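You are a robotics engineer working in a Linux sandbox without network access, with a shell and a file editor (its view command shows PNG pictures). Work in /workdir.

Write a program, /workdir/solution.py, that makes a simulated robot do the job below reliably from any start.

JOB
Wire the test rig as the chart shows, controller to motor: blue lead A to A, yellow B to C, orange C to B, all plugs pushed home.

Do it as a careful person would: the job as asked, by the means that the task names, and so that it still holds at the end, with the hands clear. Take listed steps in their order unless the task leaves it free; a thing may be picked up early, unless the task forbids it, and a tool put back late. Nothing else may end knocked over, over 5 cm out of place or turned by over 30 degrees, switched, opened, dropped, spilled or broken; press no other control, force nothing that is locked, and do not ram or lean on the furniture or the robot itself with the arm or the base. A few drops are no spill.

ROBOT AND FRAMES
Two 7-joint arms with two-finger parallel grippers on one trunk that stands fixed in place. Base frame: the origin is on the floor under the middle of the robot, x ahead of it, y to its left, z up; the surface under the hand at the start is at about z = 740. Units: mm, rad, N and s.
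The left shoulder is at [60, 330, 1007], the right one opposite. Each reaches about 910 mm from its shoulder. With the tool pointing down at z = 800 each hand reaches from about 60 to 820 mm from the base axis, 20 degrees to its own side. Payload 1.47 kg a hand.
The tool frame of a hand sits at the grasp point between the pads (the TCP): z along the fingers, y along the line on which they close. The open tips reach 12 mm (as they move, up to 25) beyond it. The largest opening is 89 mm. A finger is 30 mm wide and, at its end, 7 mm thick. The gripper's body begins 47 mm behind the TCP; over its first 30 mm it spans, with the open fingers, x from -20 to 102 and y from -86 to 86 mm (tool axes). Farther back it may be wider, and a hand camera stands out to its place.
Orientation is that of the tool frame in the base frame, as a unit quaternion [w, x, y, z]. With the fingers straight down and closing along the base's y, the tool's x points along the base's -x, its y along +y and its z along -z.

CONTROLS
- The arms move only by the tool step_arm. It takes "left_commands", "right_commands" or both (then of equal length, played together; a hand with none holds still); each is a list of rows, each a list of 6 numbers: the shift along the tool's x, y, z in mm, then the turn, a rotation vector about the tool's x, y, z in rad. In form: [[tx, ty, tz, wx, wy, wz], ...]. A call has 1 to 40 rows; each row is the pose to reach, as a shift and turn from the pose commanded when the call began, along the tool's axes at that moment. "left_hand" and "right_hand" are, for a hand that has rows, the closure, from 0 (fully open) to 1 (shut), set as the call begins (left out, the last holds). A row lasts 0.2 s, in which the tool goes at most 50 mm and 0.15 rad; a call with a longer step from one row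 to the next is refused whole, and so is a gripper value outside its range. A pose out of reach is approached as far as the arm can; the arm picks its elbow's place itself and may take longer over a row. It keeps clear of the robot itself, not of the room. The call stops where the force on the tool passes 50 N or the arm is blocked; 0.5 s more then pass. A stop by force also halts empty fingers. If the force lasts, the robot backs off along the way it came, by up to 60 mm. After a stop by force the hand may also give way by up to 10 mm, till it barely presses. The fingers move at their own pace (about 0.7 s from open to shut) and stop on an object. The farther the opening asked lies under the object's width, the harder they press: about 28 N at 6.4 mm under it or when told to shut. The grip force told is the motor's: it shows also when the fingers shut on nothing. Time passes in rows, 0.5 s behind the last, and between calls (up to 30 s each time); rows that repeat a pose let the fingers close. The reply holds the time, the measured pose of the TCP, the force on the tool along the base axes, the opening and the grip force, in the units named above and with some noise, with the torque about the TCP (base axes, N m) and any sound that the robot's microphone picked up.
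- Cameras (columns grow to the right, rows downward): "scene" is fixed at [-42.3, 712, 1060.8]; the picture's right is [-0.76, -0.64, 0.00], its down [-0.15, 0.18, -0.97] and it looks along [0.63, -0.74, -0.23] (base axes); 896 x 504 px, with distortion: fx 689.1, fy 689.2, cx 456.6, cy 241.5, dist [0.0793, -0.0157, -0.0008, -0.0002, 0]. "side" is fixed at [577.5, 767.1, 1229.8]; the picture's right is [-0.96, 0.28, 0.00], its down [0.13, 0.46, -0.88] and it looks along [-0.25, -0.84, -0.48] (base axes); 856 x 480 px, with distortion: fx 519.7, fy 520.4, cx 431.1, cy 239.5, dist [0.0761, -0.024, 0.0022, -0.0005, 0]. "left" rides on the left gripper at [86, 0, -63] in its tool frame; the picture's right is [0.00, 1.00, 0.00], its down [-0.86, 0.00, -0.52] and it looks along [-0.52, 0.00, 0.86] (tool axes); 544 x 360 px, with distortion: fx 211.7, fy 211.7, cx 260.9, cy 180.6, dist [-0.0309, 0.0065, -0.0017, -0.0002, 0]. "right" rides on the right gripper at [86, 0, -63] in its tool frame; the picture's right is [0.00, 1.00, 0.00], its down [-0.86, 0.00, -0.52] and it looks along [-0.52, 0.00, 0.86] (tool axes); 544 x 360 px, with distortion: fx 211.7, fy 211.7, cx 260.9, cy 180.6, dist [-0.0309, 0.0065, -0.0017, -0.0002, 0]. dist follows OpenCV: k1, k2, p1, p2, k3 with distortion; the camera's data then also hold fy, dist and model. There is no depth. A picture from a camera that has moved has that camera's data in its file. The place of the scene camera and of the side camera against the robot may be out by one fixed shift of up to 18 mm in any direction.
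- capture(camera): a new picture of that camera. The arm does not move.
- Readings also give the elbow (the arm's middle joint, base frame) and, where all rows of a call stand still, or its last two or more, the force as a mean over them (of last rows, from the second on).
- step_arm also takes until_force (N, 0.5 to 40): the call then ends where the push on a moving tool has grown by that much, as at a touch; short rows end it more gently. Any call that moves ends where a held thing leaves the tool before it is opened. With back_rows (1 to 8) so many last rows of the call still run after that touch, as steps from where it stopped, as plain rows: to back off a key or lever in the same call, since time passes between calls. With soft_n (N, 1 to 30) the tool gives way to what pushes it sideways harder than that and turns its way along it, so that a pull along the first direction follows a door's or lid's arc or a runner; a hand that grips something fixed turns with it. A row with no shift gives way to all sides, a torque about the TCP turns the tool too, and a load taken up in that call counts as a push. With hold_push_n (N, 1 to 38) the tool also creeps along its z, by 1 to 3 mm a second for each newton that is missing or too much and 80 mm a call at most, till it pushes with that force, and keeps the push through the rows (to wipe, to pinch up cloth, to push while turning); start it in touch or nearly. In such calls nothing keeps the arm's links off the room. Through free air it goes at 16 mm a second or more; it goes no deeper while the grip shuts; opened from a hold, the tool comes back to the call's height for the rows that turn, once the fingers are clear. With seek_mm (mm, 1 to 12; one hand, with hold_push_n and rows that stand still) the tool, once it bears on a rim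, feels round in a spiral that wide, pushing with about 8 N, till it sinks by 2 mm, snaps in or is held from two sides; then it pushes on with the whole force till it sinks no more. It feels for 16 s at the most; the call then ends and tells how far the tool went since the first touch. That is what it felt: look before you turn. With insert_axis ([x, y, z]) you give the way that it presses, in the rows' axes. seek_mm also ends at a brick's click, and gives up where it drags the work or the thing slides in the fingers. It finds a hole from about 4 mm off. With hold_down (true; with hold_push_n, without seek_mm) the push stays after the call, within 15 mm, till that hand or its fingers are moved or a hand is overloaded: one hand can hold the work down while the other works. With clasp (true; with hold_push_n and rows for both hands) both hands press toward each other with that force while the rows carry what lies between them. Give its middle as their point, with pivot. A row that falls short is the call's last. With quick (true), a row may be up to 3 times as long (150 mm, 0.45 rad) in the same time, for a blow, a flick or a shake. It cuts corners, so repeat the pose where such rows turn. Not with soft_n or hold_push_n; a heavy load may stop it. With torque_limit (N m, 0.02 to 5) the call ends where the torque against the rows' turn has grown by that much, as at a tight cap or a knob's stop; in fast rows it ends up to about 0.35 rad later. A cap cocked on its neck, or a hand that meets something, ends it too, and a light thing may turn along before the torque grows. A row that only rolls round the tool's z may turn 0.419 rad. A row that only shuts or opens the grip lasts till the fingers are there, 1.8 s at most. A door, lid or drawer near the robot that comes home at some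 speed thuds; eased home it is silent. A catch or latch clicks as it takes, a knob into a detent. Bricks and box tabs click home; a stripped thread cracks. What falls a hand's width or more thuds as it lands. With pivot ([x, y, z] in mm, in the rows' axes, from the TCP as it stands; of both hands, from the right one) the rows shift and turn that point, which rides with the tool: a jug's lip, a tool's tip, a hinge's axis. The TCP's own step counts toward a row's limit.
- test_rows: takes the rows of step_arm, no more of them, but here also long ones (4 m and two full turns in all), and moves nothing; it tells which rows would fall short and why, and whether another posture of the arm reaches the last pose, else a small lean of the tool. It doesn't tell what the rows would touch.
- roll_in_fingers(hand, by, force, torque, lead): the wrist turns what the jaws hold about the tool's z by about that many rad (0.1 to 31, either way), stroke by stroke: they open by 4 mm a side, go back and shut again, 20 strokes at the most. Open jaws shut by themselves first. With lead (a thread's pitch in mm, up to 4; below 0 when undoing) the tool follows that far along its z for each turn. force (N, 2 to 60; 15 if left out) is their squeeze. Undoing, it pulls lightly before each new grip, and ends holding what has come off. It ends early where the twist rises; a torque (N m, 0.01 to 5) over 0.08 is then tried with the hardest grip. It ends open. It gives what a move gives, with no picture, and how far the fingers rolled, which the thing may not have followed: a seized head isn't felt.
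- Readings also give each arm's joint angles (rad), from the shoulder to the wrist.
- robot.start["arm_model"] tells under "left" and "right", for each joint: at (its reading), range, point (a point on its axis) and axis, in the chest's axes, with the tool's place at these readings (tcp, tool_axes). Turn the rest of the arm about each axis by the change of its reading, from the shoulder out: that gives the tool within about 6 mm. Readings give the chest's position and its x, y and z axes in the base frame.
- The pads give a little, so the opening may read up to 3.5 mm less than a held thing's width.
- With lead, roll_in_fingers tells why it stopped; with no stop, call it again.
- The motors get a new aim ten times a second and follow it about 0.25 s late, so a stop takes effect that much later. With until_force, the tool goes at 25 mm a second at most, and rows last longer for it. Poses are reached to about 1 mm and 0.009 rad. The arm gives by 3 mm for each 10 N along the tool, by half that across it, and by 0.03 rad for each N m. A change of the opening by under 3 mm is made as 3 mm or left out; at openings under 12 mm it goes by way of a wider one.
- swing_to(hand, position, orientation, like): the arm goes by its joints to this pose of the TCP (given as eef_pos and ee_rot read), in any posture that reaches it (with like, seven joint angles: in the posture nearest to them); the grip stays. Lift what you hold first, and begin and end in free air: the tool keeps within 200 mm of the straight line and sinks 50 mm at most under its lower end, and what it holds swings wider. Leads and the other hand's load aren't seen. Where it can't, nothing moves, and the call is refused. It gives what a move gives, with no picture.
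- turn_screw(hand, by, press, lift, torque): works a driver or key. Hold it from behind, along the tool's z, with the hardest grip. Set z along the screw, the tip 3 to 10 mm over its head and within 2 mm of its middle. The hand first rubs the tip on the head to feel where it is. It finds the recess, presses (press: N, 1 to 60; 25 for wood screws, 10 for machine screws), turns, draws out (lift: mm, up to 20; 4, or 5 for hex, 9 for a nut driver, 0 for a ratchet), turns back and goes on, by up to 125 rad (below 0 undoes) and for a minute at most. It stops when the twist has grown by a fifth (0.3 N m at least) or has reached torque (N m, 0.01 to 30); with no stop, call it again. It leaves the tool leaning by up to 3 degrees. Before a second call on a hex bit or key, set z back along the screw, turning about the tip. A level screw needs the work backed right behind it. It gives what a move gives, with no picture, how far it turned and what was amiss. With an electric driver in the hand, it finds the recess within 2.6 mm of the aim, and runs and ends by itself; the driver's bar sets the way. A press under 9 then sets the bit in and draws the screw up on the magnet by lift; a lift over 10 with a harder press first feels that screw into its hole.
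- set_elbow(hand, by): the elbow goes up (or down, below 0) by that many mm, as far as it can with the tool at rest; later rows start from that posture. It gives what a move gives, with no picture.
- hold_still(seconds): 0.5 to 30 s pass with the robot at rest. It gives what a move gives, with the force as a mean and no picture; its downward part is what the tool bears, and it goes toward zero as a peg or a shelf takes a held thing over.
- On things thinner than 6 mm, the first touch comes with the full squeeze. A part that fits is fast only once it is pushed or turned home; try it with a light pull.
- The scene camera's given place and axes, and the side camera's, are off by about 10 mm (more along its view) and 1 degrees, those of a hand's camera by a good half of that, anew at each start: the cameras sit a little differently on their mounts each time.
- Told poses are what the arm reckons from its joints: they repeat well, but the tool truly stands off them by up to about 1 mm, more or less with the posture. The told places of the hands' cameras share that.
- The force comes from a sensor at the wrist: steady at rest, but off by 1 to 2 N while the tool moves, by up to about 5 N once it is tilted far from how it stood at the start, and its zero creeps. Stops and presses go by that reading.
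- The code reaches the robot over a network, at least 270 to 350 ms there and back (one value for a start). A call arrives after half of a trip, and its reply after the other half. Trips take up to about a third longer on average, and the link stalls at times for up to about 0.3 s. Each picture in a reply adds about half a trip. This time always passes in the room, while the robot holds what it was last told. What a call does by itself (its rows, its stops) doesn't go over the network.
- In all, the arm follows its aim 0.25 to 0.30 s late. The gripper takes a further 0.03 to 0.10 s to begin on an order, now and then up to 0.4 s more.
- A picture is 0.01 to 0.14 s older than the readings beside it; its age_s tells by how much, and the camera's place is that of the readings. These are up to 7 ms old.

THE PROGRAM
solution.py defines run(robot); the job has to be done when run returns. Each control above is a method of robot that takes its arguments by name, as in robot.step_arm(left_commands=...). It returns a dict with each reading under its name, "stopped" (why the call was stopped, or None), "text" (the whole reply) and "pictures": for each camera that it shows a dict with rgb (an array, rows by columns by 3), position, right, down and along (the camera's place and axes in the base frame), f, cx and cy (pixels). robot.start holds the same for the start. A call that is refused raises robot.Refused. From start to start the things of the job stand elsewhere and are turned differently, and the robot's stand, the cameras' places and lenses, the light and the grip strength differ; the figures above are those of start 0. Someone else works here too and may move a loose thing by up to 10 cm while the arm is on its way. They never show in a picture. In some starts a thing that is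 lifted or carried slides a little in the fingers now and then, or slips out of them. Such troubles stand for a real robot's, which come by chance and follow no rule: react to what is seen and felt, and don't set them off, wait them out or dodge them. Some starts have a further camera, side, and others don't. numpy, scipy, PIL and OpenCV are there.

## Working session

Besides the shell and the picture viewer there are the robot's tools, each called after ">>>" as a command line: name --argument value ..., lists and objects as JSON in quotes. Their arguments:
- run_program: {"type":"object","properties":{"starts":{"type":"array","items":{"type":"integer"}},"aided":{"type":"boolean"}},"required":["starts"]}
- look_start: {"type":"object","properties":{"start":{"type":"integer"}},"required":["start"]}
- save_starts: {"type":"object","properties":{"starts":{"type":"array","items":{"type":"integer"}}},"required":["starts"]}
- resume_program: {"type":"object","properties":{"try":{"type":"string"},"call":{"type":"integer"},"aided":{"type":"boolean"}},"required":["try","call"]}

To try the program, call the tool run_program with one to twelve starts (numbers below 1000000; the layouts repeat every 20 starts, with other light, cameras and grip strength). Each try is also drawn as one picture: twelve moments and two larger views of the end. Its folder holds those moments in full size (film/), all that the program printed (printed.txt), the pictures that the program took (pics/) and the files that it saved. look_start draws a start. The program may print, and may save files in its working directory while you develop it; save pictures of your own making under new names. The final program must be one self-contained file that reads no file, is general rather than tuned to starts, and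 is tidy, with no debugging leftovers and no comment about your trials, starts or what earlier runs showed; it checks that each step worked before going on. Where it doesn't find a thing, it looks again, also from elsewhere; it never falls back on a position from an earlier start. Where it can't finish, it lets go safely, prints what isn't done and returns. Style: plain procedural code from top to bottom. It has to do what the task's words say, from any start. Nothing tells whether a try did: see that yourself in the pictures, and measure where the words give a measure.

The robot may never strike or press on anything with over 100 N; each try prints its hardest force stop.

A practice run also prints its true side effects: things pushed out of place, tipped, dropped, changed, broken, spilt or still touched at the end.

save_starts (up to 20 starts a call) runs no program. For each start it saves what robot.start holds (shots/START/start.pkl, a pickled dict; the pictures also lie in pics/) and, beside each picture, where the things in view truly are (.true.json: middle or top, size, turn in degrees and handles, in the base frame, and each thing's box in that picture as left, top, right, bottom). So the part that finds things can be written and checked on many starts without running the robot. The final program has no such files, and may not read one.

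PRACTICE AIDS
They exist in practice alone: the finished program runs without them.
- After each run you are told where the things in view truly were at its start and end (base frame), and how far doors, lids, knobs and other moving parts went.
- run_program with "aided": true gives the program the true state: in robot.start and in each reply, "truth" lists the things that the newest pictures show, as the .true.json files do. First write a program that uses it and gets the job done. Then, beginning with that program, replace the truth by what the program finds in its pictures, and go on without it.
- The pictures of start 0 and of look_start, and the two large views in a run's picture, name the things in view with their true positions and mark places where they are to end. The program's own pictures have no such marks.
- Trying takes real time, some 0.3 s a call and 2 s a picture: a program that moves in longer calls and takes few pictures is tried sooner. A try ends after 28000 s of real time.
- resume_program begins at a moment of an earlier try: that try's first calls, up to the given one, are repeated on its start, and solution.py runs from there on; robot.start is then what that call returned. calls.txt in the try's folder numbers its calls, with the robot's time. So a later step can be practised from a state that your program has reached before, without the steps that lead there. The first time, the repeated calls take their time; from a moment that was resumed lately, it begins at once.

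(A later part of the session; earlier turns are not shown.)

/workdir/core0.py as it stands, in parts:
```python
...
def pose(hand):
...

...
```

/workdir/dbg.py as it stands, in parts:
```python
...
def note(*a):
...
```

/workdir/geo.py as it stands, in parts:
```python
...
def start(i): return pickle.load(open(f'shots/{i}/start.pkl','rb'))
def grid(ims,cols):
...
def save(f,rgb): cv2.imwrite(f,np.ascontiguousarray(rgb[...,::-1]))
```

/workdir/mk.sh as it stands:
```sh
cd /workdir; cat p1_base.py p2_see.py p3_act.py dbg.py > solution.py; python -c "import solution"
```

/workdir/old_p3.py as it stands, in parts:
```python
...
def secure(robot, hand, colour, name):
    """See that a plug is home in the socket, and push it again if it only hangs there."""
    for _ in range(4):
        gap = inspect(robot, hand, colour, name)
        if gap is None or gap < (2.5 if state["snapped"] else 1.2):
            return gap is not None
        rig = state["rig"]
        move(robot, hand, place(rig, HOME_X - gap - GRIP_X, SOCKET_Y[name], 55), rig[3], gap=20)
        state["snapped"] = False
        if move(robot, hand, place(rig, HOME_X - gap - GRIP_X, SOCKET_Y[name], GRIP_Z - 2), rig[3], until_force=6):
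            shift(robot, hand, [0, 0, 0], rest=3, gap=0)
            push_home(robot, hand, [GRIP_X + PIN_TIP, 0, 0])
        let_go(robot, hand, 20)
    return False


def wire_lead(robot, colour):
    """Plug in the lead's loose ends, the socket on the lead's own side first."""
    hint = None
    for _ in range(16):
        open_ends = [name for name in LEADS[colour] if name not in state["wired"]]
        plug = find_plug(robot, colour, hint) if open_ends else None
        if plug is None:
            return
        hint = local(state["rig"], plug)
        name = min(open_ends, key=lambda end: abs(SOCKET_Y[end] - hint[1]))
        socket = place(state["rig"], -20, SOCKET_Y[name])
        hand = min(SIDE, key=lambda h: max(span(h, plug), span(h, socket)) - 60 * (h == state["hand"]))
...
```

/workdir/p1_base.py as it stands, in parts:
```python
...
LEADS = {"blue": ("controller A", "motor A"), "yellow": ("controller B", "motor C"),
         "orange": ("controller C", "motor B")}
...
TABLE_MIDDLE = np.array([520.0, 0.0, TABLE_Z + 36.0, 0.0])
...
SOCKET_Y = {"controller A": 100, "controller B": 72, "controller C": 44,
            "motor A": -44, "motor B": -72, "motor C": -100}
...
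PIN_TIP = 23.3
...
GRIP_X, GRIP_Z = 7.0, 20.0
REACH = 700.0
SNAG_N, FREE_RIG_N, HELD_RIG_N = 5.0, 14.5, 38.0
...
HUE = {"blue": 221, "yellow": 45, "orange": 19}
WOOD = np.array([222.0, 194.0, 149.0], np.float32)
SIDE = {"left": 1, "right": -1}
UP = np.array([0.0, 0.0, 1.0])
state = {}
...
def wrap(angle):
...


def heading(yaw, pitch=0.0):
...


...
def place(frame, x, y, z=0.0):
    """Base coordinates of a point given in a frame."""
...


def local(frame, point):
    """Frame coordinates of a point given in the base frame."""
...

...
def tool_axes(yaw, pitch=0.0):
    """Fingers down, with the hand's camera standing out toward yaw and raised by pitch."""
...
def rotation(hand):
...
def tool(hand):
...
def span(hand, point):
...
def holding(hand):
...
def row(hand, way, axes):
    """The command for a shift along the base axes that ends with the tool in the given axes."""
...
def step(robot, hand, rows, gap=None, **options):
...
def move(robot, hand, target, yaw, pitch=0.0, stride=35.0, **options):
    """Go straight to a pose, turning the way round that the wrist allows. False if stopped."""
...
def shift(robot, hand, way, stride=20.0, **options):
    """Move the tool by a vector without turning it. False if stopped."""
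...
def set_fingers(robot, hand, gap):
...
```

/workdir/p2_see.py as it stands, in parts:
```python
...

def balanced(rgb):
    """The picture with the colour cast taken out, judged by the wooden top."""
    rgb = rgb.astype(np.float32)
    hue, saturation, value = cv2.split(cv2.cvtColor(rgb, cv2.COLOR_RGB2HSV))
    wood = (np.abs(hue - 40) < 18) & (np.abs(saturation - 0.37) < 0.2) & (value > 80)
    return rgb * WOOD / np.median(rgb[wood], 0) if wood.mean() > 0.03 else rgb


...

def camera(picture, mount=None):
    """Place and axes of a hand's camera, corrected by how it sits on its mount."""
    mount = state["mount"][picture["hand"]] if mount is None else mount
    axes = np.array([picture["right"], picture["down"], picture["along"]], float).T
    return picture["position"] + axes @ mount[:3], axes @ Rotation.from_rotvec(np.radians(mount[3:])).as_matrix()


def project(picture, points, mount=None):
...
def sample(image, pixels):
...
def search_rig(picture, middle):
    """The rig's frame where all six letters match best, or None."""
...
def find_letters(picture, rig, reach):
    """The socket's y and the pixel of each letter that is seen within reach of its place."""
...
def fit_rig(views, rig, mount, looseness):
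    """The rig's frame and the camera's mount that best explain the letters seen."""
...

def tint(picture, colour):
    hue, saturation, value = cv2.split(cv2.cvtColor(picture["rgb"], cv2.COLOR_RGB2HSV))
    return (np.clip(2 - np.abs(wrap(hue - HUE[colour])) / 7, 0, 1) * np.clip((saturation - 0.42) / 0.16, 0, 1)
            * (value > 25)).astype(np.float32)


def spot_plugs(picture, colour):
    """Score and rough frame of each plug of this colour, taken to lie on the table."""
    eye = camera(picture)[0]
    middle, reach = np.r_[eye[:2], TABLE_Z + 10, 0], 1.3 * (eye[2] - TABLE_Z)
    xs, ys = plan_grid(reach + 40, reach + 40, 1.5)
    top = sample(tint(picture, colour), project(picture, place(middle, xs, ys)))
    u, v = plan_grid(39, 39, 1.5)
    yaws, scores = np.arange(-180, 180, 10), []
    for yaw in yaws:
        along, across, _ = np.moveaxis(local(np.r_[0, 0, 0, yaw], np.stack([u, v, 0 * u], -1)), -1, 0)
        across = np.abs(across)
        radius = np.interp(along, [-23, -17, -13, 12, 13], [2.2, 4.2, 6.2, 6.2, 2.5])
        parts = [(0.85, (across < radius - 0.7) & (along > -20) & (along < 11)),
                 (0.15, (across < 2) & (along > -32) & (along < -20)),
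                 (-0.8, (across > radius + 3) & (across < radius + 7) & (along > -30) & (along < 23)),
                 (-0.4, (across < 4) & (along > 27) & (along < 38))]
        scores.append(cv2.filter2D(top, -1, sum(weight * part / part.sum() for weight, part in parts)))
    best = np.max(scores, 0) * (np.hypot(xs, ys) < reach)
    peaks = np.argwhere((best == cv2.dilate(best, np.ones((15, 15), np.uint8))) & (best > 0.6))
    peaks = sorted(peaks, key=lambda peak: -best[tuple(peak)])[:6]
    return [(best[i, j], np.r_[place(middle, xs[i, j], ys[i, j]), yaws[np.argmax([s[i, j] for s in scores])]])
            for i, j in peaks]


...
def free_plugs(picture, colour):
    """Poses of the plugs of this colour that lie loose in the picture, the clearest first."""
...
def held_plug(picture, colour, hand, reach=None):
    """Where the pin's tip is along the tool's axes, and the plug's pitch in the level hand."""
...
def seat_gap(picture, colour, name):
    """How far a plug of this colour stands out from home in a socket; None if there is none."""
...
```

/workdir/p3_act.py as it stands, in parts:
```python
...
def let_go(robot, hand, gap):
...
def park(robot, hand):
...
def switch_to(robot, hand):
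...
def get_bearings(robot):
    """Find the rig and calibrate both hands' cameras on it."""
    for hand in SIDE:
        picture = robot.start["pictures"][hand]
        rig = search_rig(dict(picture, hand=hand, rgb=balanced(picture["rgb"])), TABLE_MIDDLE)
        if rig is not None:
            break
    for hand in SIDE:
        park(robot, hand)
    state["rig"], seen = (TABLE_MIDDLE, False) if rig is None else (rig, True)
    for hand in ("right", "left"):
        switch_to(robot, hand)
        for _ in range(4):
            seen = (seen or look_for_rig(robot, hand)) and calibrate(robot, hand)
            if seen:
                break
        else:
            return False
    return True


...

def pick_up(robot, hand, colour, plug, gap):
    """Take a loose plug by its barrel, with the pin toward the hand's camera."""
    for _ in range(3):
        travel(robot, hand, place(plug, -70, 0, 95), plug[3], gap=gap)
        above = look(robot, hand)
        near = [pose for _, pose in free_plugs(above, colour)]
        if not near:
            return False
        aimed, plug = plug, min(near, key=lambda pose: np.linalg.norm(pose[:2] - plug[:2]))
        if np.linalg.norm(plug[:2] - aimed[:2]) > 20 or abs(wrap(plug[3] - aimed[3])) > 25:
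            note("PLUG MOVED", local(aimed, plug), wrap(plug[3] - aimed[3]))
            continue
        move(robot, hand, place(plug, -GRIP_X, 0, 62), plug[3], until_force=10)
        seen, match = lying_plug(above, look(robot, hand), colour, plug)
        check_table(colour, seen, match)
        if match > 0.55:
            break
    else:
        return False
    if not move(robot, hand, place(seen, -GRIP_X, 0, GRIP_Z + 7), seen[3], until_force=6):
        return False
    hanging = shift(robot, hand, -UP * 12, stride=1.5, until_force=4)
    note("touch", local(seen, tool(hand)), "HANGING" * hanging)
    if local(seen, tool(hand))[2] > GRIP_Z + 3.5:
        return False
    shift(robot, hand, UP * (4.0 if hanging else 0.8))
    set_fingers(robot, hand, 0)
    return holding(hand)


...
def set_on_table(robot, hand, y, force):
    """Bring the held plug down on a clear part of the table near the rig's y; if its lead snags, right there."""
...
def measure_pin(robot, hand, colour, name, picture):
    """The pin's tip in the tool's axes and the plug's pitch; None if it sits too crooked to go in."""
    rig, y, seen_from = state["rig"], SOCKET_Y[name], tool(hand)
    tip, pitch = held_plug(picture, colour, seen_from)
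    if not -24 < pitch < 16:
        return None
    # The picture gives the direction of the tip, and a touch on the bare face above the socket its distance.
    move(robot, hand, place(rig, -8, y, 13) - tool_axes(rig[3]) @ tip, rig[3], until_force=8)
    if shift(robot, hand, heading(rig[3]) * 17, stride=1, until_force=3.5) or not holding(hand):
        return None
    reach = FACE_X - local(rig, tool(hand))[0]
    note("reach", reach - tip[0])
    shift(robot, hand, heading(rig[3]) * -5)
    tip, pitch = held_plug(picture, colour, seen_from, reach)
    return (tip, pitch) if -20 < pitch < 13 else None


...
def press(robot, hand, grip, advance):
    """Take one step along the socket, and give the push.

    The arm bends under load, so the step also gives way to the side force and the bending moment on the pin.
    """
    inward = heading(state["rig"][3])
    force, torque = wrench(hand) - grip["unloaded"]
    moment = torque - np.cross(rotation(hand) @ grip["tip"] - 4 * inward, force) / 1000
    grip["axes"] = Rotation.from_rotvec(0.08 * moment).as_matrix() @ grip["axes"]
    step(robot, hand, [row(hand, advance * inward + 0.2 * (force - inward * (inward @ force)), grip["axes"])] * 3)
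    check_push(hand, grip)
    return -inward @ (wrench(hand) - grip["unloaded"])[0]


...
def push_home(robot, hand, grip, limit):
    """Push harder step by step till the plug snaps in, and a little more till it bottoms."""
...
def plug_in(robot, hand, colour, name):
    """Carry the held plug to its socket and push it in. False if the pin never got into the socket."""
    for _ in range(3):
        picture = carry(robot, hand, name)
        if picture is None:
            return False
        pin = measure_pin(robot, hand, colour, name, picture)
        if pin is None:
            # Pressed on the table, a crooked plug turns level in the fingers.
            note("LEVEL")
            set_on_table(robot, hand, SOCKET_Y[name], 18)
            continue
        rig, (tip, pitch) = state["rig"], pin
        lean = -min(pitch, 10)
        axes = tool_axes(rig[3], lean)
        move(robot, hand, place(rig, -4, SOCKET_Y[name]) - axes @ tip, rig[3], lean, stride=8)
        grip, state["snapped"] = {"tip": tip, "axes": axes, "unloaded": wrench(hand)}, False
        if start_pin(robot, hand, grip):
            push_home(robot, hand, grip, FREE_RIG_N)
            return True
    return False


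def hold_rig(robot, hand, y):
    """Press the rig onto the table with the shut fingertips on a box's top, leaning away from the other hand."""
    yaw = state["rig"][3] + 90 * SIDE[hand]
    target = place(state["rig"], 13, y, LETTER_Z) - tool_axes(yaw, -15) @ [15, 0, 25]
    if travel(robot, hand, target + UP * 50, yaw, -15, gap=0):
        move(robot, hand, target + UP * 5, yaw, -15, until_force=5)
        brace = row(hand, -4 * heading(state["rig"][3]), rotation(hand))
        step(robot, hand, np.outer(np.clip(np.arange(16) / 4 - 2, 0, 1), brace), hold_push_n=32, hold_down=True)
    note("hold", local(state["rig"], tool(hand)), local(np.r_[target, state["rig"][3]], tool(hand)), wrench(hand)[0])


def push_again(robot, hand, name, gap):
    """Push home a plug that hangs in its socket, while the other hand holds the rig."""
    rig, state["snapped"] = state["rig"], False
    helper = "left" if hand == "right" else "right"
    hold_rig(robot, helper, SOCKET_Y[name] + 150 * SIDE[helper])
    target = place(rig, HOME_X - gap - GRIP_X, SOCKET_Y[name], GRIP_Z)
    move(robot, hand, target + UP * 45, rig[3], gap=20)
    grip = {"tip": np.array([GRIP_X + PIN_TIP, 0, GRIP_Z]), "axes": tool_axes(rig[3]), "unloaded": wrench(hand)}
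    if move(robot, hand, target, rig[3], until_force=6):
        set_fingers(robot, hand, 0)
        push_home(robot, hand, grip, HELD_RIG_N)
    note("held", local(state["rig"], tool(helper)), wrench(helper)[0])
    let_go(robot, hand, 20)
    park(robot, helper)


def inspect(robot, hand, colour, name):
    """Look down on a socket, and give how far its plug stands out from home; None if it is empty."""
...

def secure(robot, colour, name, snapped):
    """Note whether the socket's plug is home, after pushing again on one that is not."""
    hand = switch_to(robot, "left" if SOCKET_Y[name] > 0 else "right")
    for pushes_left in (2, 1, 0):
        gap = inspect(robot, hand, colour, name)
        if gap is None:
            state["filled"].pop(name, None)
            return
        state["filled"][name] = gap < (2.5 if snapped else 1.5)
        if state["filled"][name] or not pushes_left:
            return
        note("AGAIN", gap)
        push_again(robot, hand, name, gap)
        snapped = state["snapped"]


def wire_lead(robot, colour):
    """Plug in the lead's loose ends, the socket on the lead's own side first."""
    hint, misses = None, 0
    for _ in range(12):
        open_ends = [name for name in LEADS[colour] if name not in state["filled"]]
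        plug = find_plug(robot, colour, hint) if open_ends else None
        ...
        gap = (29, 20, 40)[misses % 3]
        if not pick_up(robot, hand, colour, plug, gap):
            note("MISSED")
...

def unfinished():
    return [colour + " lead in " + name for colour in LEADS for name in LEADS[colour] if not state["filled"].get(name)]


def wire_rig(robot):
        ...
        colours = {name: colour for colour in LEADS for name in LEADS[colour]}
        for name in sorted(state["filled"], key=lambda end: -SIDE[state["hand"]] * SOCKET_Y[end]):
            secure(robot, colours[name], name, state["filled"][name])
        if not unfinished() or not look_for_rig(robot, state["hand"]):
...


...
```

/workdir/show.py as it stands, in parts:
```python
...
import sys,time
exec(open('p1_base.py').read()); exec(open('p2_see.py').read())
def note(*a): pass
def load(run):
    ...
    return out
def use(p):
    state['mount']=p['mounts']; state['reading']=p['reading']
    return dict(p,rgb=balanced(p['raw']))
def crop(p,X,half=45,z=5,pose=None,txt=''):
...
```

```bash
cd /workdir && sed -n '/== blue controller A/,/== yellow controller/p' runs/011_start6/notes.txt | cut -c1-175 | sed -n '14,75p' | grep -v "^ *[0-9.]* *push.*SNAP" ; grep -v "push \[" runs/011_start11/notes.txt | sed -n '/== yellow controller/,/== orange/p' | cut -c1-170; grep -h " hold \| held " runs/011*/notes.txt | cut -c1-100 | head -30
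```

```text
 129.5 SEEK 4.35
 131.1    push [4.3 0.  0.3] F [-6.2  1.3  2.6] M [-0.01 -0.03  0.01] ypr [ 0.  -1.7  0.5] 
 132.6    push [4.3 0.1 0.4] F [-8.1  1.3  2.1] M [-0.01 -0.03  0.01] ypr [ 0.  -1.9  0.4] 
 134.2    push [4.4 0.  0.4] F [-12.    1.2   3.4] M [-0.06 -0.01  0.  ] ypr [-0.2 -1.6  0.6] 
 135.8    push [4.5 0.1 0.4] F [-15.2   1.6   3.8] M [-0.01 -0.01  0.01] ypr [ 0.4 -1.6  1.2] 
 137.3    push [ 4.6 -0.   0.4] F [-2.5 -1.9 -4.1] M [-0.02  0.01  0.  ] ypr [ 0.  -0.8  1.2] 
 139.0    push [ 4.7 -0.1  0.5] F [-3.2 -1.1 -2.6] M [-0.03  0.   -0.01] ypr [ 0.3 -1.   1.2] 
 145.4 seat controller A [-4.54 -0.16 -0.03] match 0.84
 145.4 AGAIN 4.54
 158.0 hold [ 13.65 -39.31  46.77] [ 0.65  2.67 -1.26] [ -6.9 -12.5  29.8]
 166.8    push [4.3 1.1 0.4] F [-3.5  2.2  1.4] M [ 0.01 -0.    0.01] ypr [ 0.1 -0.1 -0.1] 
 168.3    push [4.4 1.  0.4] F [-9.6  2.7  4.2] M [ 0.02 -0.04  0.02] ypr [-0.4 -0.3  0. ] 
 169.9    push [4.5 1.  0.4] F [-12.3   1.7   3.6] M [-0.    0.    0.01] ypr [ 0.1 -0.4 -0.2] 
 171.4    push [4.7 1.  0.4] F [-15.9   1.5   5.4] M [0.01 0.   0.01] ypr [ 0.2 -0.  -0.1] 
 172.9    push [4.9 0.8 0.5] F [-16.9   0.9   3.1] M [0.03 0.   0.  ] ypr [ 0.2 -0.2 -0.2] 
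 174.4    push [5.1 0.6 0.6] F [-19.3   1.    3.8] M [ 0.02 -0.01  0.01] ypr [ 0.2 -0.  -0.1] 
 175.8    push [5.6 0.9 0.4] F [-22.    0.3   3.7] M [ 0.    0.01 -0.  ] ypr [ 0.2 -0.2 -0.4] 
 177.4    push [12.6  2.4  0.3] F [-11.4   0.5  -3.3] M [ 0.02  0.01 -0.01] ypr [ 0.4  0.4 -0.2] 
 178.9    push [12.6  2.4  0.4] F [-3.  -0.5 -5.6] M [ 0.    0.03 -0.03] ypr [ 0.8  0.7 -0.7] 
 180.4    push [12.5  2.4  0.3] F [-2.5  0.5 -4.7] M [-0.01  0.04 -0.01] ypr [ 0.2  0.1 -0. ] 
 181.9    push [12.6  2.4  0.3] F [-2.5  0.1 -5.6] M [ 0.01 -0.03 -0.  ] ypr [ 0.2 -0.3 -0.6] 
 183.6    push [12.5  2.4  0.3] F [-3.3  0.4 -4. ] M [ 0.03  0.04 -0.  ] ypr [ 0.2  0.1 -0.5] 
 183.6 held [ 15.33 -37.9   46.47] [ -4.1 -10.4  29.7]
 195.6 rig 4 [ 3.39  1.66 -0.1 ] -1.64 0.05
 195.6 seat controller A [-3.   -0.66 -0.14] match 0.81
 195.6 AGAIN 3.0
 207.8 hold [ 14.17 -39.59  46.67] [ 1.17  2.39 -1.36] [ -7.1 -11.4  29.7]
 216.3    push [ 6.1  1.1 -0.1] F [-3.1  3.2  1.6] M [ 0.   -0.01  0.  ] ypr [0. 0. 0.] 
 218.0    push [ 6.   1.1 -0.2] F [-7.2  2.8  3.8] M [-0.   -0.    0.01] ypr [-0.2 -0.2  0. ] 
 219.5    push [ 6.1  1.  -0.2] F [-10.2   1.8   3.5] M [-0.03  0.    0.  ] ypr [-0.5 -0.1 -0.2] 
 221.0    push [ 6.1  1.1 -0.1] F [-13.5   2.6   3.6] M [-0.   -0.02  0.  ] ypr [0.1 0.  0.2] 
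 222.5    push [ 6.5  1.2 -0.1] F [-15.9   2.1   3.5] M [-0.   -0.01  0.01] ypr [ 0.1 -0.2  0.3] 
 224.1    push [ 8.1  0.9 -0.2] F [-15.8   0.9   3. ] M [-0.02  0.02 -0.  ] ypr [0.1 0.3 0.2] 
   [102 step_arm t=225.6] ['heard: snap']
 234.9 held [ 14.15 -39.49  46.67] [ -7.1 -11.   29.5]
 247.1 seat controller A [ 0.32  0.02 -0.06] match 0.82
 250.2 free blue [(1.49, array([-79., 200., -28.]))]
 250.2 == blue motor A left
 253.7 free blue [(1.64, array([-79., 200., -29.]))]
 258.7 table blue at [-79.51 199.57 -30.02] yaw 45.22 pitch 5.72 match 0.76 | TRUE off [ 0.51  0.81 -0.05] -0.73 0
 263.9 touch [-6.92 -0.24 26.35] 
 263.9 MISSED
 270.0 search 0.93 [460.19 -16.37 776.   -11.49]
 274.1 free blue [(1.49, array([-79., 199., -28.]))]
 274.1 == blue motor A left
 277.6 free blue [(1.64, array([-79., 199., -29.]))]
 282.5 table blue at [-79.14 199.28 -29.71] yaw 45.36 pitch 5.56 match 0.77 | TRUE off [ 0.24  0.94 -0.32] -0.78 0
 288.4 touch [-7.56 -0.46 19.58] 
 312.3 hand left [  6.84  -1.02 -22.43] pitch -0.49 match 0.76 gap 12.4 | TRUE [  8.41  -0.2  -20.3 ] 0
 317.6 reach 1.7
 318.9 hand left [  8.33  -0.96 -20.94] pitch 1.75 match 0.74 gap 12.4 | TRUE [  8.41  -0.2  -20.3 ] 0
 322.2    push [-2.3 -0.1  0. ] F [0.1 0.  0. ] M [-0.    0.02 -0.  ] ypr [ 0.1 -1.6  0. ] 
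 324.0    push [0.2 0.1 0.3] F [-2.2  0.6  1.7] M [ 0.02 -0.05  0.01] ypr [ 0.1 -2.3  0.1] 
 325.5    push [1.5 0.2 0.3] F [-3.8  0.9  2.7] M [0.03 0.   0.02] ypr [ 0.1 -1.7 -0.1] 
 327.0    push [3.3 0.2 0.2] F [-5.4  1.4  2.8] M [0.   0.01 0.02] ypr [ 0.1 -1.8 -0. ] 
 317.5 == yellow controller B left
 320.4 free yellow [(1.22, array([ -8., 352., -24.]))]
 320.4 PLUG MOVED [ 2.97 44.13  2.23] -1.58
 322.8 free yellow [(1.74, array([  1., 309., -25.])), (1.71, array([ -9., 352., -25.]))]
 327.8 table yellow at [ -8.76 351.68 -23.17] yaw 12.85 pitch 5.08 match 0.84 | TRUE off [1.96 0.11 0.23] -0.25 0
 333.2 touch [-7.39 -0.11 19.13] 
 354.7 rig 5 [-1.    0.75 -0.06] 0.02 0.18
 358.2 hand left [  6.73  -0.3  -20.96] pitch 1.94 match 0.67 gap 12.0 | TRUE [  8.5    0.13 -19.6 ] 0
 363.3 reach 1.24
 364.5 hand left [  7.81  -0.37 -19.79] pitch 3.05 match 0.66 gap 12.0 | TRUE [  8.5    0.13 -19.6 ] 0
   [189 step_arm t=379.4] ['heard: snap']
 394.7 seat controller B [-0.69  0.08 -0.03] match 0.52
 397.6 free yellow [(1.82, array([-49., 130., -24.]))]
 397.6 == yellow motor C left
 402.3 free yellow [(1.82, array([-49., 130., -25.]))]
 407.8 table yellow at [-49.13 129.86 -27.84] yaw 63.92 pitch 1.21 match 0.78 | TRUE off [ 0.65 -0.83 -2.32] 0.62 0
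 410.5 MISSED
 416.9 search 0.92 [535.87 -43.53 776.    -0.54]
 420.5 free yellow [(1.72, array([-47., 128., -25.]))]
 420.5 == yellow motor C left
 424.8 free yellow [(1.81, array([-48., 129., -24.]))]
 430.1 table yellow at [-48.05 129.59 -27.82] yaw 63.95 pitch 2.06 match 0.79 | TRUE off [ 0.51 -0.49 -1.89] 0.57 0
 436.0 touch [-7.31 -0.27 17.31] 
 457.5 hand left [  6.14  -0.09 -21.14] pitch 0.27 match 0.78 gap 12.7 | TRUE [  7.9    0.36 -19.6 ] 0
 462.9 reach 1.18
 464.2 hand left [  7.17  -0.14 -20.16] pitch 1.2 match 0.77 gap 12.7 | TRUE [  7.9    0.36 -19.6 ] 0
   [239 step_arm t=479.0] ['heard: snap']
 498.6 rig 3 [ 1.53 -1.16  0.2 ] 0.33 0.04
 498.6 seat motor C [-1.17  0.55 -0.13] match 0.59
 505.7 free orange []
 513.2 free orange [(1.86, array([  26., -256.,  -26.])), (1.87, array([  42., -298.,  -25.]))]
 513.2 == orange motor B right
 143.4 hold [ 14.66 -39.66  47.04] [ 1.66  2.32 -0.99] [-7.  -9.5 29.4]
 170.8 held [ 14.76 -39.66  47.04] [-7.6 -9.5 31.1]
 273.4 hold [14.6  95.74 47.34] [ 1.6  -2.24 -0.69] [-7.7  9.9 30.7]
 298.5 held [14.6  95.74 47.34] [-8.  10.2 30.8]
 591.4 hold [14.74 66.66 47.31] [ 1.74 -3.32 -0.72] [-8.  11.7 31.3]
 617.9 held [14.84 66.66 47.31] [-8.1 11.6 31.3]
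 718.9 hold [ 13.47 -95.37  46.91] [ 0.47  2.61 -1.12] [-8.7 -8.2 31.1]
 744.8 held [ 13.57 -95.37  46.91] [-8.5 -8.2 30.9]
 224.4 hold [14.03 95.82 47.32] [ 1.03 -2.16 -0.71] [-7.9 10.2 30.8]
 248.4 held [14.03 95.82 47.32] [-7.8  9.9 30.5]
   [55 step_arm t=129.5] ['the left tool went since the first touch: [2.6, -0.4, 0.3]', 'stopped in 
 158.0 hold [ 13.65 -39.31  46.77] [ 0.65  2.67 -1.26] [ -6.9 -12.5  29.8]
 183.6 held [ 15.33 -37.9   46.47] [ -4.1 -10.4  29.7]
 207.8 hold [ 14.17 -39.59  46.67] [ 1.17  2.39 -1.36] [ -7.1 -11.4  29.7]
 234.9 held [ 14.15 -39.49  46.67] [ -7.1 -11.   29.5]
 444.8 hold [ 13.49 -67.6   46.57] [ 0.49  2.38 -1.46] [ -6.4 -11.2  30.3]
 469.7 held [ 13.69 -67.56  46.57] [ -7.  -10.   30.6]
 667.5 hold [14.3  67.78 47.62] [ 1.3  -2.21 -0.41] [-6.1  9.9 30.4]
 693.9 held [14.42 67.7  47.62] [-6.2 10.  30.6]
 796.5 hold [ 15.32 -93.37  46.81] [ 2.32  4.61 -1.22] [-3.3 -8.6 31.9]
 822.1 held [ 15.4  -93.25  46.81] [-3.3 -8.3 31.6]
 305.1 hold [ 14.74 -66.62  47.49] [ 1.74  3.36 -0.54] [ -5.5 -10.9  30.1]
 329.4 held [ 14.74 -66.62  47.49] [ -5.6 -10.8  30.2]
 430.5 hold [14.01 39.72 48.12] [ 1.01 -2.26  0.09] [-9.3  8.9 31.5]
 457.7 held [15.62 39.14 48.02] [-5.5  7.9 30.9]
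 563.7 hold [14.24 68.69 48.11] [ 1.24 -1.29  0.08] [-8.6  7.7 32. ]
 588.0 held [14.24 68.69 48.11] [-8.6  7.6 31.9]
 227.6 hold [14.24 95.54 46.69] [ 1.24 -2.44 -1.34] [-6.7 10.1 32.1]
 254.3 held [14.34 95.54 46.69] [-6.1 10.  30.1]
 356.4 hold [ 13.92 -67.99  47.85] [ 0.92  1.99 -0.18] [ -6.1 -10.7  31.3]
```

```bash
cd /workdir && python t14.py 011_start11 317.5 320.4 322.8 | grep gain
```

```text
159 gain [0.91 0.97 1.01]
161 gain [0.88 0.93 0.99]
163 gain [0.97 1.03 1.09]
```

View /workdir/v/a.png

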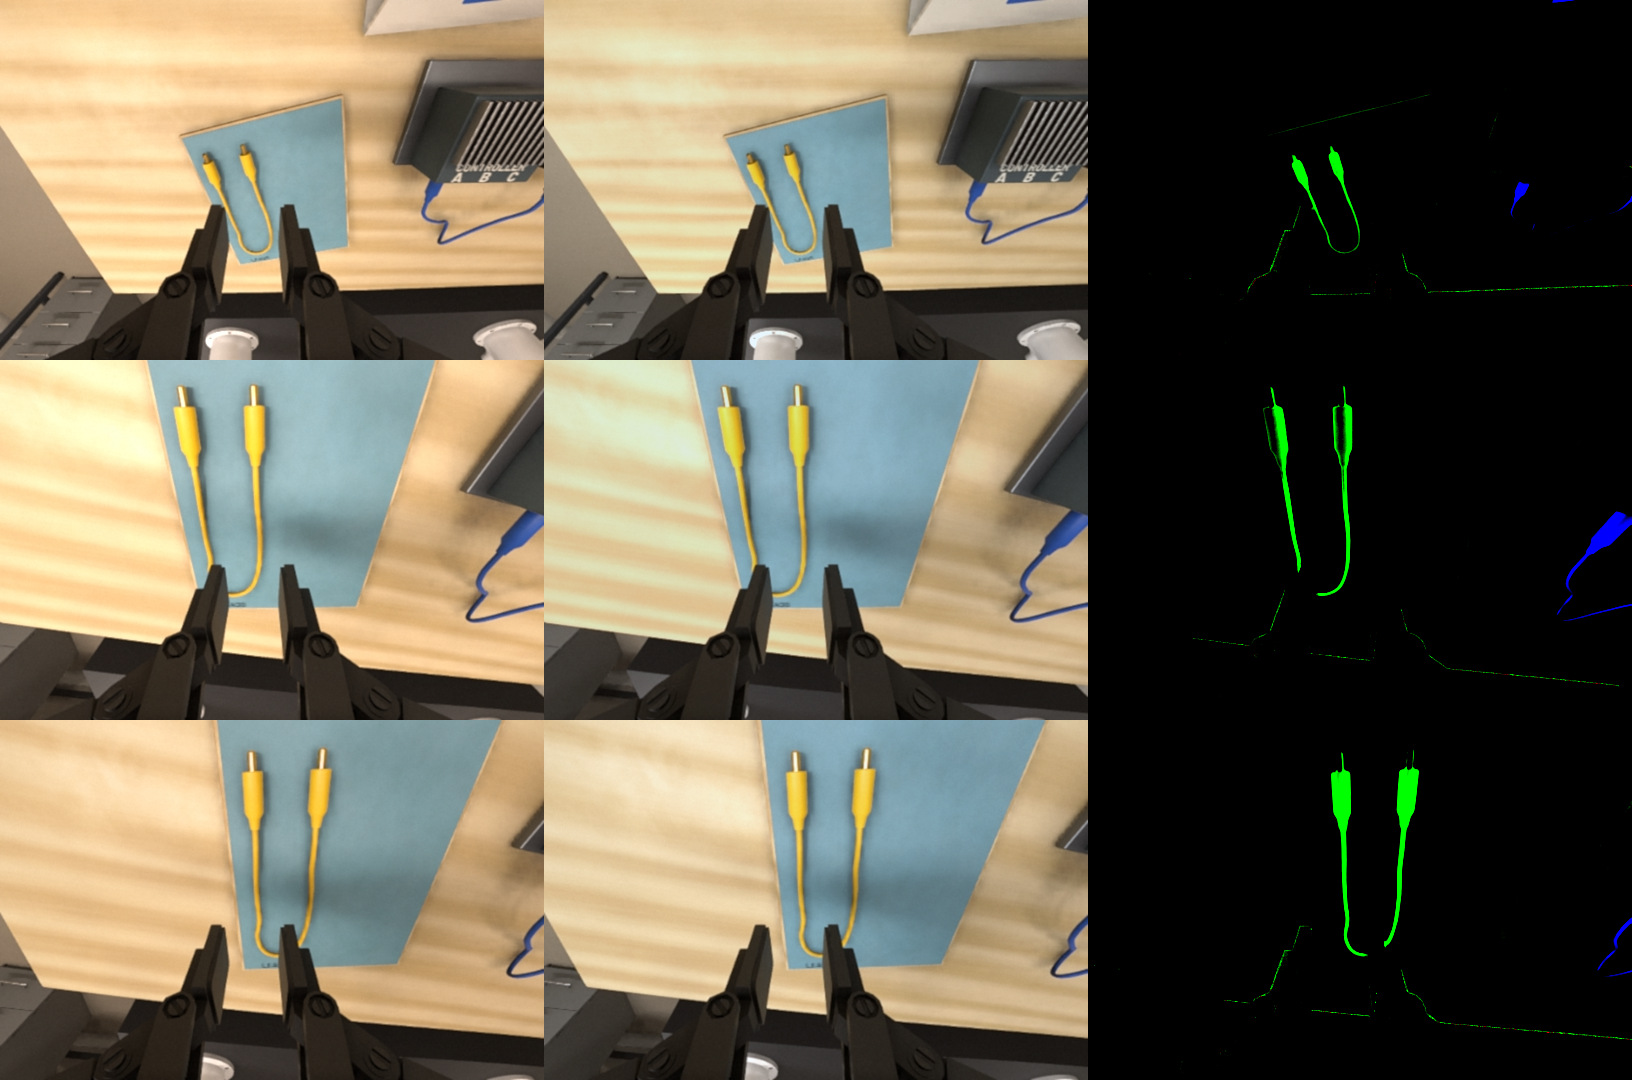

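```bash
cd /workdir && python - <<'E'
def sub(fn, a, b):
    s=open(fn).read(); assert s.count(a)==1,(fn,a,s.count(a)); open(fn,'w').write(s.replace(a,b))
s=open('p1_base.py').read(); fn='p1_base.py' if 'def balanced' in s else 'p2_see.py'
s=open(fn).read()
a=s.index('def balanced'); b=s.index('def camera(')
s=s[:a]+'''def developed(picture, hand):
    """The picture with its overexposed parts marked and the colour cast, judged by the wooden top, taken out."""
    rgb = picture["rgb"].astype(np.float32)
    hue, saturation, value = cv2.split(cv2.cvtColor(rgb, cv2.COLOR_RGB2HSV))
    wood = (np.abs(hue - 40) < 18) & (np.abs(saturation - 0.37) < 0.2) & (value > 80) & (value < 250)
    gain = WOOD / np.median(rgb[wood], 0) if wood.mean() > 0.02 else 1
    return dict(picture, hand=hand, rgb=rgb * gain, glare=np.clip((rgb[..., 0] - 242) / 8, 0, 1))


def look(robot, hand):
    return developed(robot.capture(camera=hand)["pictures"][hand], hand)


'''+s[b:]
open(fn,'w').write(s)
s=open('p2_see.py').read()
a=s.index('def tint'); b=s.index('def spot_plugs')
s=s[:a]+'''def tint(picture, colour):
    """How well each pixel has a lead's colour, from 0 to 1. Glare makes warm colours yellower and paler."""
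    hue, saturation, value = cv2.split(cv2.cvtColor(picture["rgb"], cv2.COLOR_RGB2HSV))
    glare = picture["glare"]
    off = np.abs(wrap(hue - HUE[colour] - 8 * glare)) - 5 * glare
    strength = np.clip((saturation - 0.42 + 0.1 * glare) / 0.16, 0, 1)
    return (np.clip(2 - off / 7, 0, 1) * strength * (value > 25)).astype(np.float32)


'''+s[b:]
open('p2_see.py','w').write(s)
sub('p3_act.py','''        picture = robot.start["pictures"][hand]
        rig = search_rig(dict(picture, hand=hand, rgb=balanced(picture["rgb"])), TABLE_MIDDLE)
''','''        rig = search_rig(developed(robot.start["pictures"][hand], hand), TABLE_MIDDLE)
''')
sub('show.py','''def use(p):''','''def use(p,gain=1):''')
sub('show.py','''    return dict(p,rgb=balanced(p['raw']))''','''    return developed(dict(p,rgb=np.clip(p['raw']*float(gain),0,255).astype(np.uint8)),p['hand'])''')
E
cat > t16.py <<'E'
from show import *
ims=[]
for run,t,g in (('011_start5',749.5,1),('011_start5',749.5,1.15),('011_start11',320.4,1),('011_start11',320.4,1.2),('011_start5',757.6,1.15),('011_start5',716.8,1.15)):
    p=min(load(run),key=lambda p:abs(p['reading']['time_s']-t)); q=use(p,g)
    ims+= [np.clip(q['rgb'],0,255).astype(np.uint8), (np.stack([tint(q,'orange'),tint(q,'yellow'),tint(q,'blue')],-1)*255).astype(np.uint8)]
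im=grid(ims,4); save('v/a.png',cv2.resize(im,None,fx=.75,fy=.75,interpolation=cv2.INTER_AREA))
E
python t16.py
```

```text
(no output)
```

View /workdir/v/a.png

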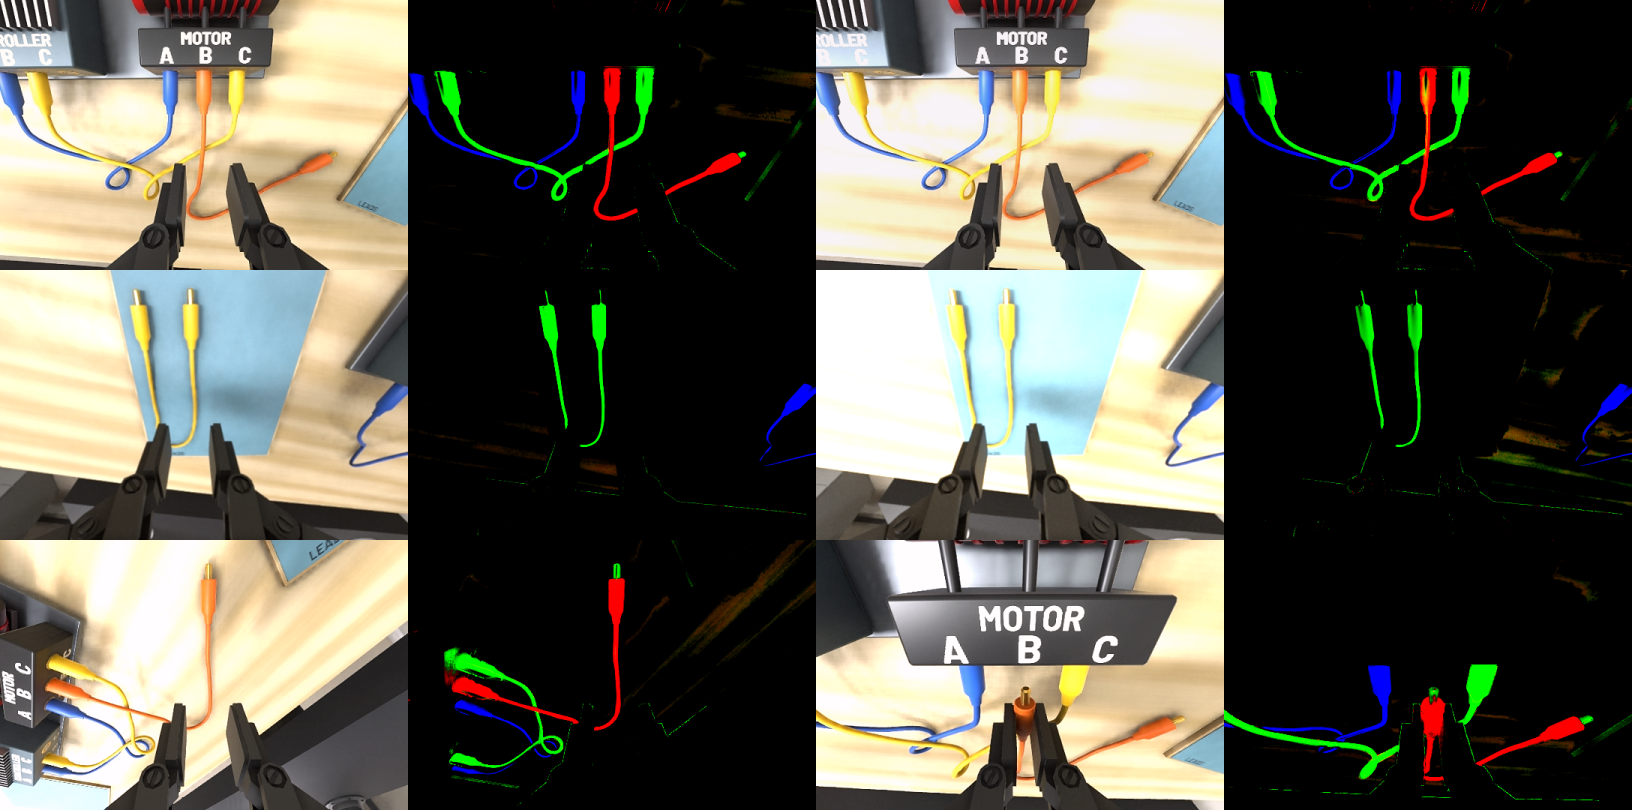

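```bash
cd /workdir && sed -i 's/saturation - 0.42 + 0.1 \* glare/saturation - 0.42 + 0.06 * glare/' p2_see.py && cat > t17.py <<'E'
from show import *
np.set_printoptions(precision=2,suppress=True,linewidth=200)
def check_hand(*a): pass
runs=sys.argv[2:]; gain=float(sys.argv[1])
seat={c:[] for c in HUE}; pres=[]; emp=[]; free=[]; held=[]; false=0
for run in runs:
    for p in load(run):
        if not p['truth'] or p['rigs'] is None or p['reading']['time_s']<66: continue
        q=use(p,gain); h=p['hand']; state['rig']=rig=p['rigs']; T=tool(h); pitch=np.degrees(np.arcsin(rotation(h)[2,0]))
        plugs=[(t['name'].split()[0],np.array(t['centre']),t) for t in p['truth'] if 'bullet' in t['name']]
        state['filled']={n:True for n,y in SOCKET_Y.items() for c,X,t in plugs if np.linalg.norm(local(rig,X)-[-16,y,0])<10}
        if abs(pitch-18)<2:
            L=find_letters(q,rig,12)
            if len(L)<3: print('lost',run,p['i']); continue
            state['rig']=rig=fit_rig([(q,L)],rig,state['mount'][h],1e-4)[0]
            name=min(SOCKET_Y,key=lambda n:abs(SOCKET_Y[n]-local(rig,T)[1])); c=[c for c in LEADS if name in LEADS[c]][0]
            pres.append(sample(tint(q,c),project(q,place(rig,*np.mgrid[-24:-10,SOCKET_Y[name]-3:SOCKET_Y[name]+4]))).mean())
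            seat[c].append(seat_gap(q,c,name))
        elif holding(h):
            if abs(local(rig,T)[2]-20)<3:
                c,X,t=min(plugs,key=lambda v:np.linalg.norm(v[1]-T[:3]+[0,0,20]))
                tip,pt=held_plug(q,c,T); true=tool_axes(T[3]).T@(X+PIN_TIP*heading(T[3],t['tilt']-90)-T[:3])
                held.append(np.r_[tip-true,pt-(t['tilt']-90)])
        else:
            for c,X,t in plugs:
                l=local(T,X)
                if abs(l[0]-70)<8 and abs(l[1])<8 and abs(l[2]+95)<12 and local(rig,X)[2]<-12:
                    f=free_plugs(q,c); m=[(s,pose) for s,pose in f if np.linalg.norm(pose[:2]-X[:2])<10]
                    bad=[round(s,2) for s,pose in f if min(np.linalg.norm(pose[:2]-Y[:2]) for cc,Y,_ in plugs if cc==c)>15]
                    if not m or m[0][0]<1.5 or bad: print(run,p['i'],c,[round(s,2) for s,_ in m],'false',bad)
                    free.append(m[0][0] if m else 0)
for c in seat: print(c,np.sort(np.array(seat[c],float)).round(1))
print('presence',np.sort(pres)[:8]); print('free',np.percentile(free,[0,5,50]),len(free)); held=np.array(held); print('held',np.percentile(held,[0,5,50,95,100],axis=0).T)
E
R="010_start3 010_start10 011_start5 011_start6 011_start7 011_start8 011_start9 011_start11"; (python t17.py 1 $R > v/g1.txt 2>&1 &  python t17.py 1.15 $R > v/g2.txt 2>&1; wait); cat v/g1.txt v/g2.txt
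```

```text
Traceback (most recent call last):
  File "/workdir/t17.py", line 22, in <module>
    tip,pt=held_plug(q,c,T); true=tool_axes(T[3]).T@(X+PIN_TIP*heading(T[3],t['tilt']-90)-T[:3])
           ~~~~~~~~~^^^^^^^
  File "<string>", line 228, in held_plug
NameError: name 'check_hand' is not defined
Traceback (most recent call last):
  File "/workdir/t17.py", line 22, in <module>
    tip,pt=held_plug(q,c,T); true=tool_axes(T[3]).T@(X+PIN_TIP*heading(T[3],t['tilt']-90)-T[:3])
           ~~~~~~~~~^^^^^^^
  File "<string>", line 228, in held_plug
NameError: name 'check_hand' is not defined
```

```bash
cd /workdir && sed -i 's/^def note(\*a): pass/def note(*a): pass\ncheck_hand=check_rig=check_table=note/' show.py && R="010_start3 010_start10 011_start5 011_start6 011_start7 011_start8 011_start9 011_start11"; (python t17.py 1 $R > v/g1.txt 2>&1 &  python t17.py 1.15 $R > v/g2.txt 2>&1; wait); cat v/g1.txt v/g2.txt
```

```text
010_start3 173 yellow [np.float32(1.63)] false [np.float32(1.2)]
blue [-0.7 -0.6 -0.6 -0.5 -0.5 -0.5 -0.4 -0.4 -0.4 -0.4 -0.4 -0.4 -0.4 -0.4 -0.4 -0.4 -0.3 -0.3 -0.3 -0.3 -0.3 -0.3 -0.3 -0.3 -0.2 -0.   0.1  0.1  0.2  0.2  3.   3.2  3.9  4.1  4.2  4.5  4.6  4.6]
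yellow [-0.  -0.   0.   0.   0.1  0.1  0.1  0.2  0.2  0.2  0.2  0.2  0.3  0.3  0.3  0.3  0.4  0.4  0.6  0.6  0.6  0.7  0.7  0.8  0.9  0.9  1.2  1.2  1.7  1.7  3.5  4.1  4.2  4.3  4.5  4.8]
orange [-0.3 -0.1 -0.   0.   0.   0.   0.   0.1  0.1  0.1  0.1  0.1  0.1  0.1  0.2  0.2  0.2  0.2  0.2  0.3  0.3  0.3  0.3  0.4  0.5  0.5  0.5  0.6  0.7  4.1  4.5  4.6  4.6  4.6  4.8  5.   5.   5.   5.2
  5.4]
presence [0.81 0.82 0.84 0.85 0.89 0.91 0.91 0.92]
free [1.54 1.63 1.76] 52
held [[-3.33 -2.46 -1.18  1.1   4.09]
 [-1.53 -1.15  0.42  1.5   2.08]
 [-3.08 -0.47  1.33  3.06  4.24]
 [-4.64 -3.   -0.24  2.24  3.52]]
010_start3 173 yellow [np.float32(1.63)] false [np.float32(1.2)]
011_start5 172 yellow [np.float32(1.76)] false [np.float32(1.28)]
blue [-0.7 -0.6 -0.5 -0.5 -0.5 -0.4 -0.4 -0.4 -0.4 -0.4 -0.4 -0.4 -0.4 -0.4 -0.4 -0.3 -0.3 -0.3 -0.3 -0.3 -0.3 -0.2 -0.2 -0.2 -0.2 -0.   0.1  0.1  0.1  0.2  3.1  3.2  4.   4.2  4.3  4.5  4.6  4.7]
yellow [-0.1 -0.1 -0.1 -0.   0.1  0.1  0.1  0.2  0.2  0.2  0.2  0.2  0.3  0.3  0.3  0.3  0.3  0.4  0.6  0.6  0.6  0.6  0.7  0.8  0.9  1.   1.2  1.2  1.6  1.7  3.6  4.1  4.2  4.4  4.7  4.8]
orange [-0.1 -0.1 -0.  -0.   0.   0.   0.1  0.1  0.1  0.1  0.1  0.1  0.1  0.1  0.2  0.3  0.3  0.3  0.3  0.3  0.3  0.4  0.4  0.4  0.5  0.5  0.6  0.7  0.7  4.1  4.5  4.6  4.6  4.6  4.8  5.   5.   5.1  5.1
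  5.3]
presence [0.64 0.71 0.72 0.79 0.8  0.82 0.84 0.85]
free [1.53 1.6  1.75] 52
held [[-3.37 -2.52 -1.18  1.12  4.18]
 [-1.54 -1.14  0.41  1.46  2.08]
 [-3.2  -0.6   1.27  3.03  4.37]
 [-4.39 -2.97 -0.28  2.32  3.31]]
```

```bash
cd /workdir && python - <<'E'
def sub(fn, a, b):
    s=open(fn).read(); assert s.count(a)==1,(fn,a,s.count(a)); open(fn,'w').write(s.replace(a,b))
f='p3_act.py'
sub(f,'-4 * heading(state["rig"][3]), rotation(hand))','-12 * heading(state["rig"][3]), rotation(hand))')
sub(f,'np.clip(np.arange(16) / 4 - 2, 0, 1), brace), hold_push_n=32','np.clip(np.arange(20) / 8 - 1, 0, 1), brace), hold_push_n=36')
sub(f,'SOCKET_Y[name] + 150 * SIDE[helper]','SOCKET_Y[name] + 140 * SIDE[helper]')
sub(f,'''    step(robot, hand, [row(hand, advance * inward + 0.2 * (force - inward * (inward @ force)), grip["axes"])] * 3)
''','''    command = row(hand, advance * inward + 0.2 * (force - inward * (inward @ force)), grip["axes"])
    step(robot, hand, [np.r_[command[:3], np.clip(command[3:], -0.05, 0.05)]] * 3)
''')
sub(f,'''        move(robot, hand, place(rig, -4, SOCKET_Y[name]) - axes @ tip, rig[3], lean, stride=8)
''','''        if not move(robot, hand, place(rig, -4, SOCKET_Y[name]) - axes @ tip, rig[3], lean, stride=8):
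            continue
''')
sub(f,'''    shift(robot, hand, heading(rig[3]) * -5)
    tip, pitch''','''    shift(robot, hand, heading(rig[3]) * -5)
    if abs(reach - tip[0]) > 8:
        return None
    tip, pitch''')
sub(f,'''def pick_up(robot, hand, colour, plug, gap):
    """Take a loose plug by its barrel, with the pin toward the hand's camera."""''','''def pick_up(robot, hand, colour, plug, gap, slack):
    """Take a loose plug by its barrel, pin toward the hand's camera, at most slack short of a full grip."""''')
sub(f,'place(seen, -GRIP_X, 0, GRIP_Z + 7)','place(seen, -GRIP_X, 0, GRIP_Z + 9)')
sub(f,'shift(robot, hand, -UP * 12, stride=1.5','shift(robot, hand, -UP * 14, stride=1.5')
sub(f,'> GRIP_Z + 3.5:','> GRIP_Z + slack:')
sub(f,'if not pick_up(robot, hand, colour, plug, gap):','if not pick_up(robot, hand, colour, plug, gap, 3.5 if misses < 3 else 7.5):')
sub(f,'''    """Push home a plug that hangs in its socket, while the other hand holds the rig."""''','''    """Push home a plug that hangs in its socket, while the other hand holds the rig. False if none is there."""''')
sub(f,'''    if move(robot, hand, target, rig[3], until_force=6):
        set_fingers(robot, hand, 0)
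        push_home(robot, hand, grip, HELD_RIG_N)
''','''    if move(robot, hand, target, rig[3], until_force=6):
        set_fingers(robot, hand, 0)
    if holding(hand):
        push_home(robot, hand, grip, HELD_RIG_N)
    empty = state["reading"][hand + "_finger_gap"] < 8
''')
sub(f,'''    park(robot, helper)
''','''    park(robot, helper)
    return not empty
''')
s=open(f).read()
a=s.index('def secure'); b=s.index('def wire_lead')
s=s[:a]+'''def secure(robot, colour, name, snapped):
    """Note whether the socket has a plug and whether that is home, after pushing again on one that is not."""
    hand = switch_to(robot, "left" if SOCKET_Y[name] > 0 else "right")
    for pushes_left in (2, 1, 0):
        gap = inspect(robot, hand, colour, name)
        if gap is None:
            break
        state["filled"][name] = gap < (2.4 if snapped else 1.0)
        if state["filled"][name] or not pushes_left:
            return
        note("AGAIN", gap)
        if not push_again(robot, hand, name, gap):
            break
        snapped = state["snapped"]
    state["filled"].pop(name, None)


'''+s[b:]
a=s.index('        if not pick_up(robot, hand, colour, plug, gap, 3.5'); b=s.index('def unfinished')
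s=s[:a]+'''        state["snapped"] = False
        if not pick_up(robot, hand, colour, plug, gap, 3.5 if misses < 3 else 7.5):
            note("MISSED")
            misses += 1
            let_go(robot, hand, gap)
        elif plug_in(robot, hand, colour, name):
            let_go(robot, hand, 20)
            hint = (-70, SOCKET_Y[name])
        else:
            note("REGRASP" if holding(hand) else "DROPPED")
            set_on_table(robot, hand, hint[1] if span(hand, socket) < REACH - 20 else 0, 5)
            let_go(robot, hand, 26)
            hint = local(state["rig"], tool(hand))
        secure(robot, colour, name, state["snapped"])
        if name in state["filled"]:
            hint, misses = (-70, np.sign(SOCKET_Y[name]) * 190), 0


'''+s[b:]
open(f,'w').write(s)
sub(f,'''        for name in sorted(state["filled"], key=lambda end: -SIDE[state["hand"]] * SOCKET_Y[end]):
            secure(robot, colours[name], name, state["filled"][name])''','''        for name in sorted(SOCKET_Y, key=lambda end: -SIDE[state["hand"]] * SOCKET_Y[end]):
            secure(robot, colours[name], name, state["filled"].get(name))''')
E
sh mk.sh
```

```text
(no output)
```

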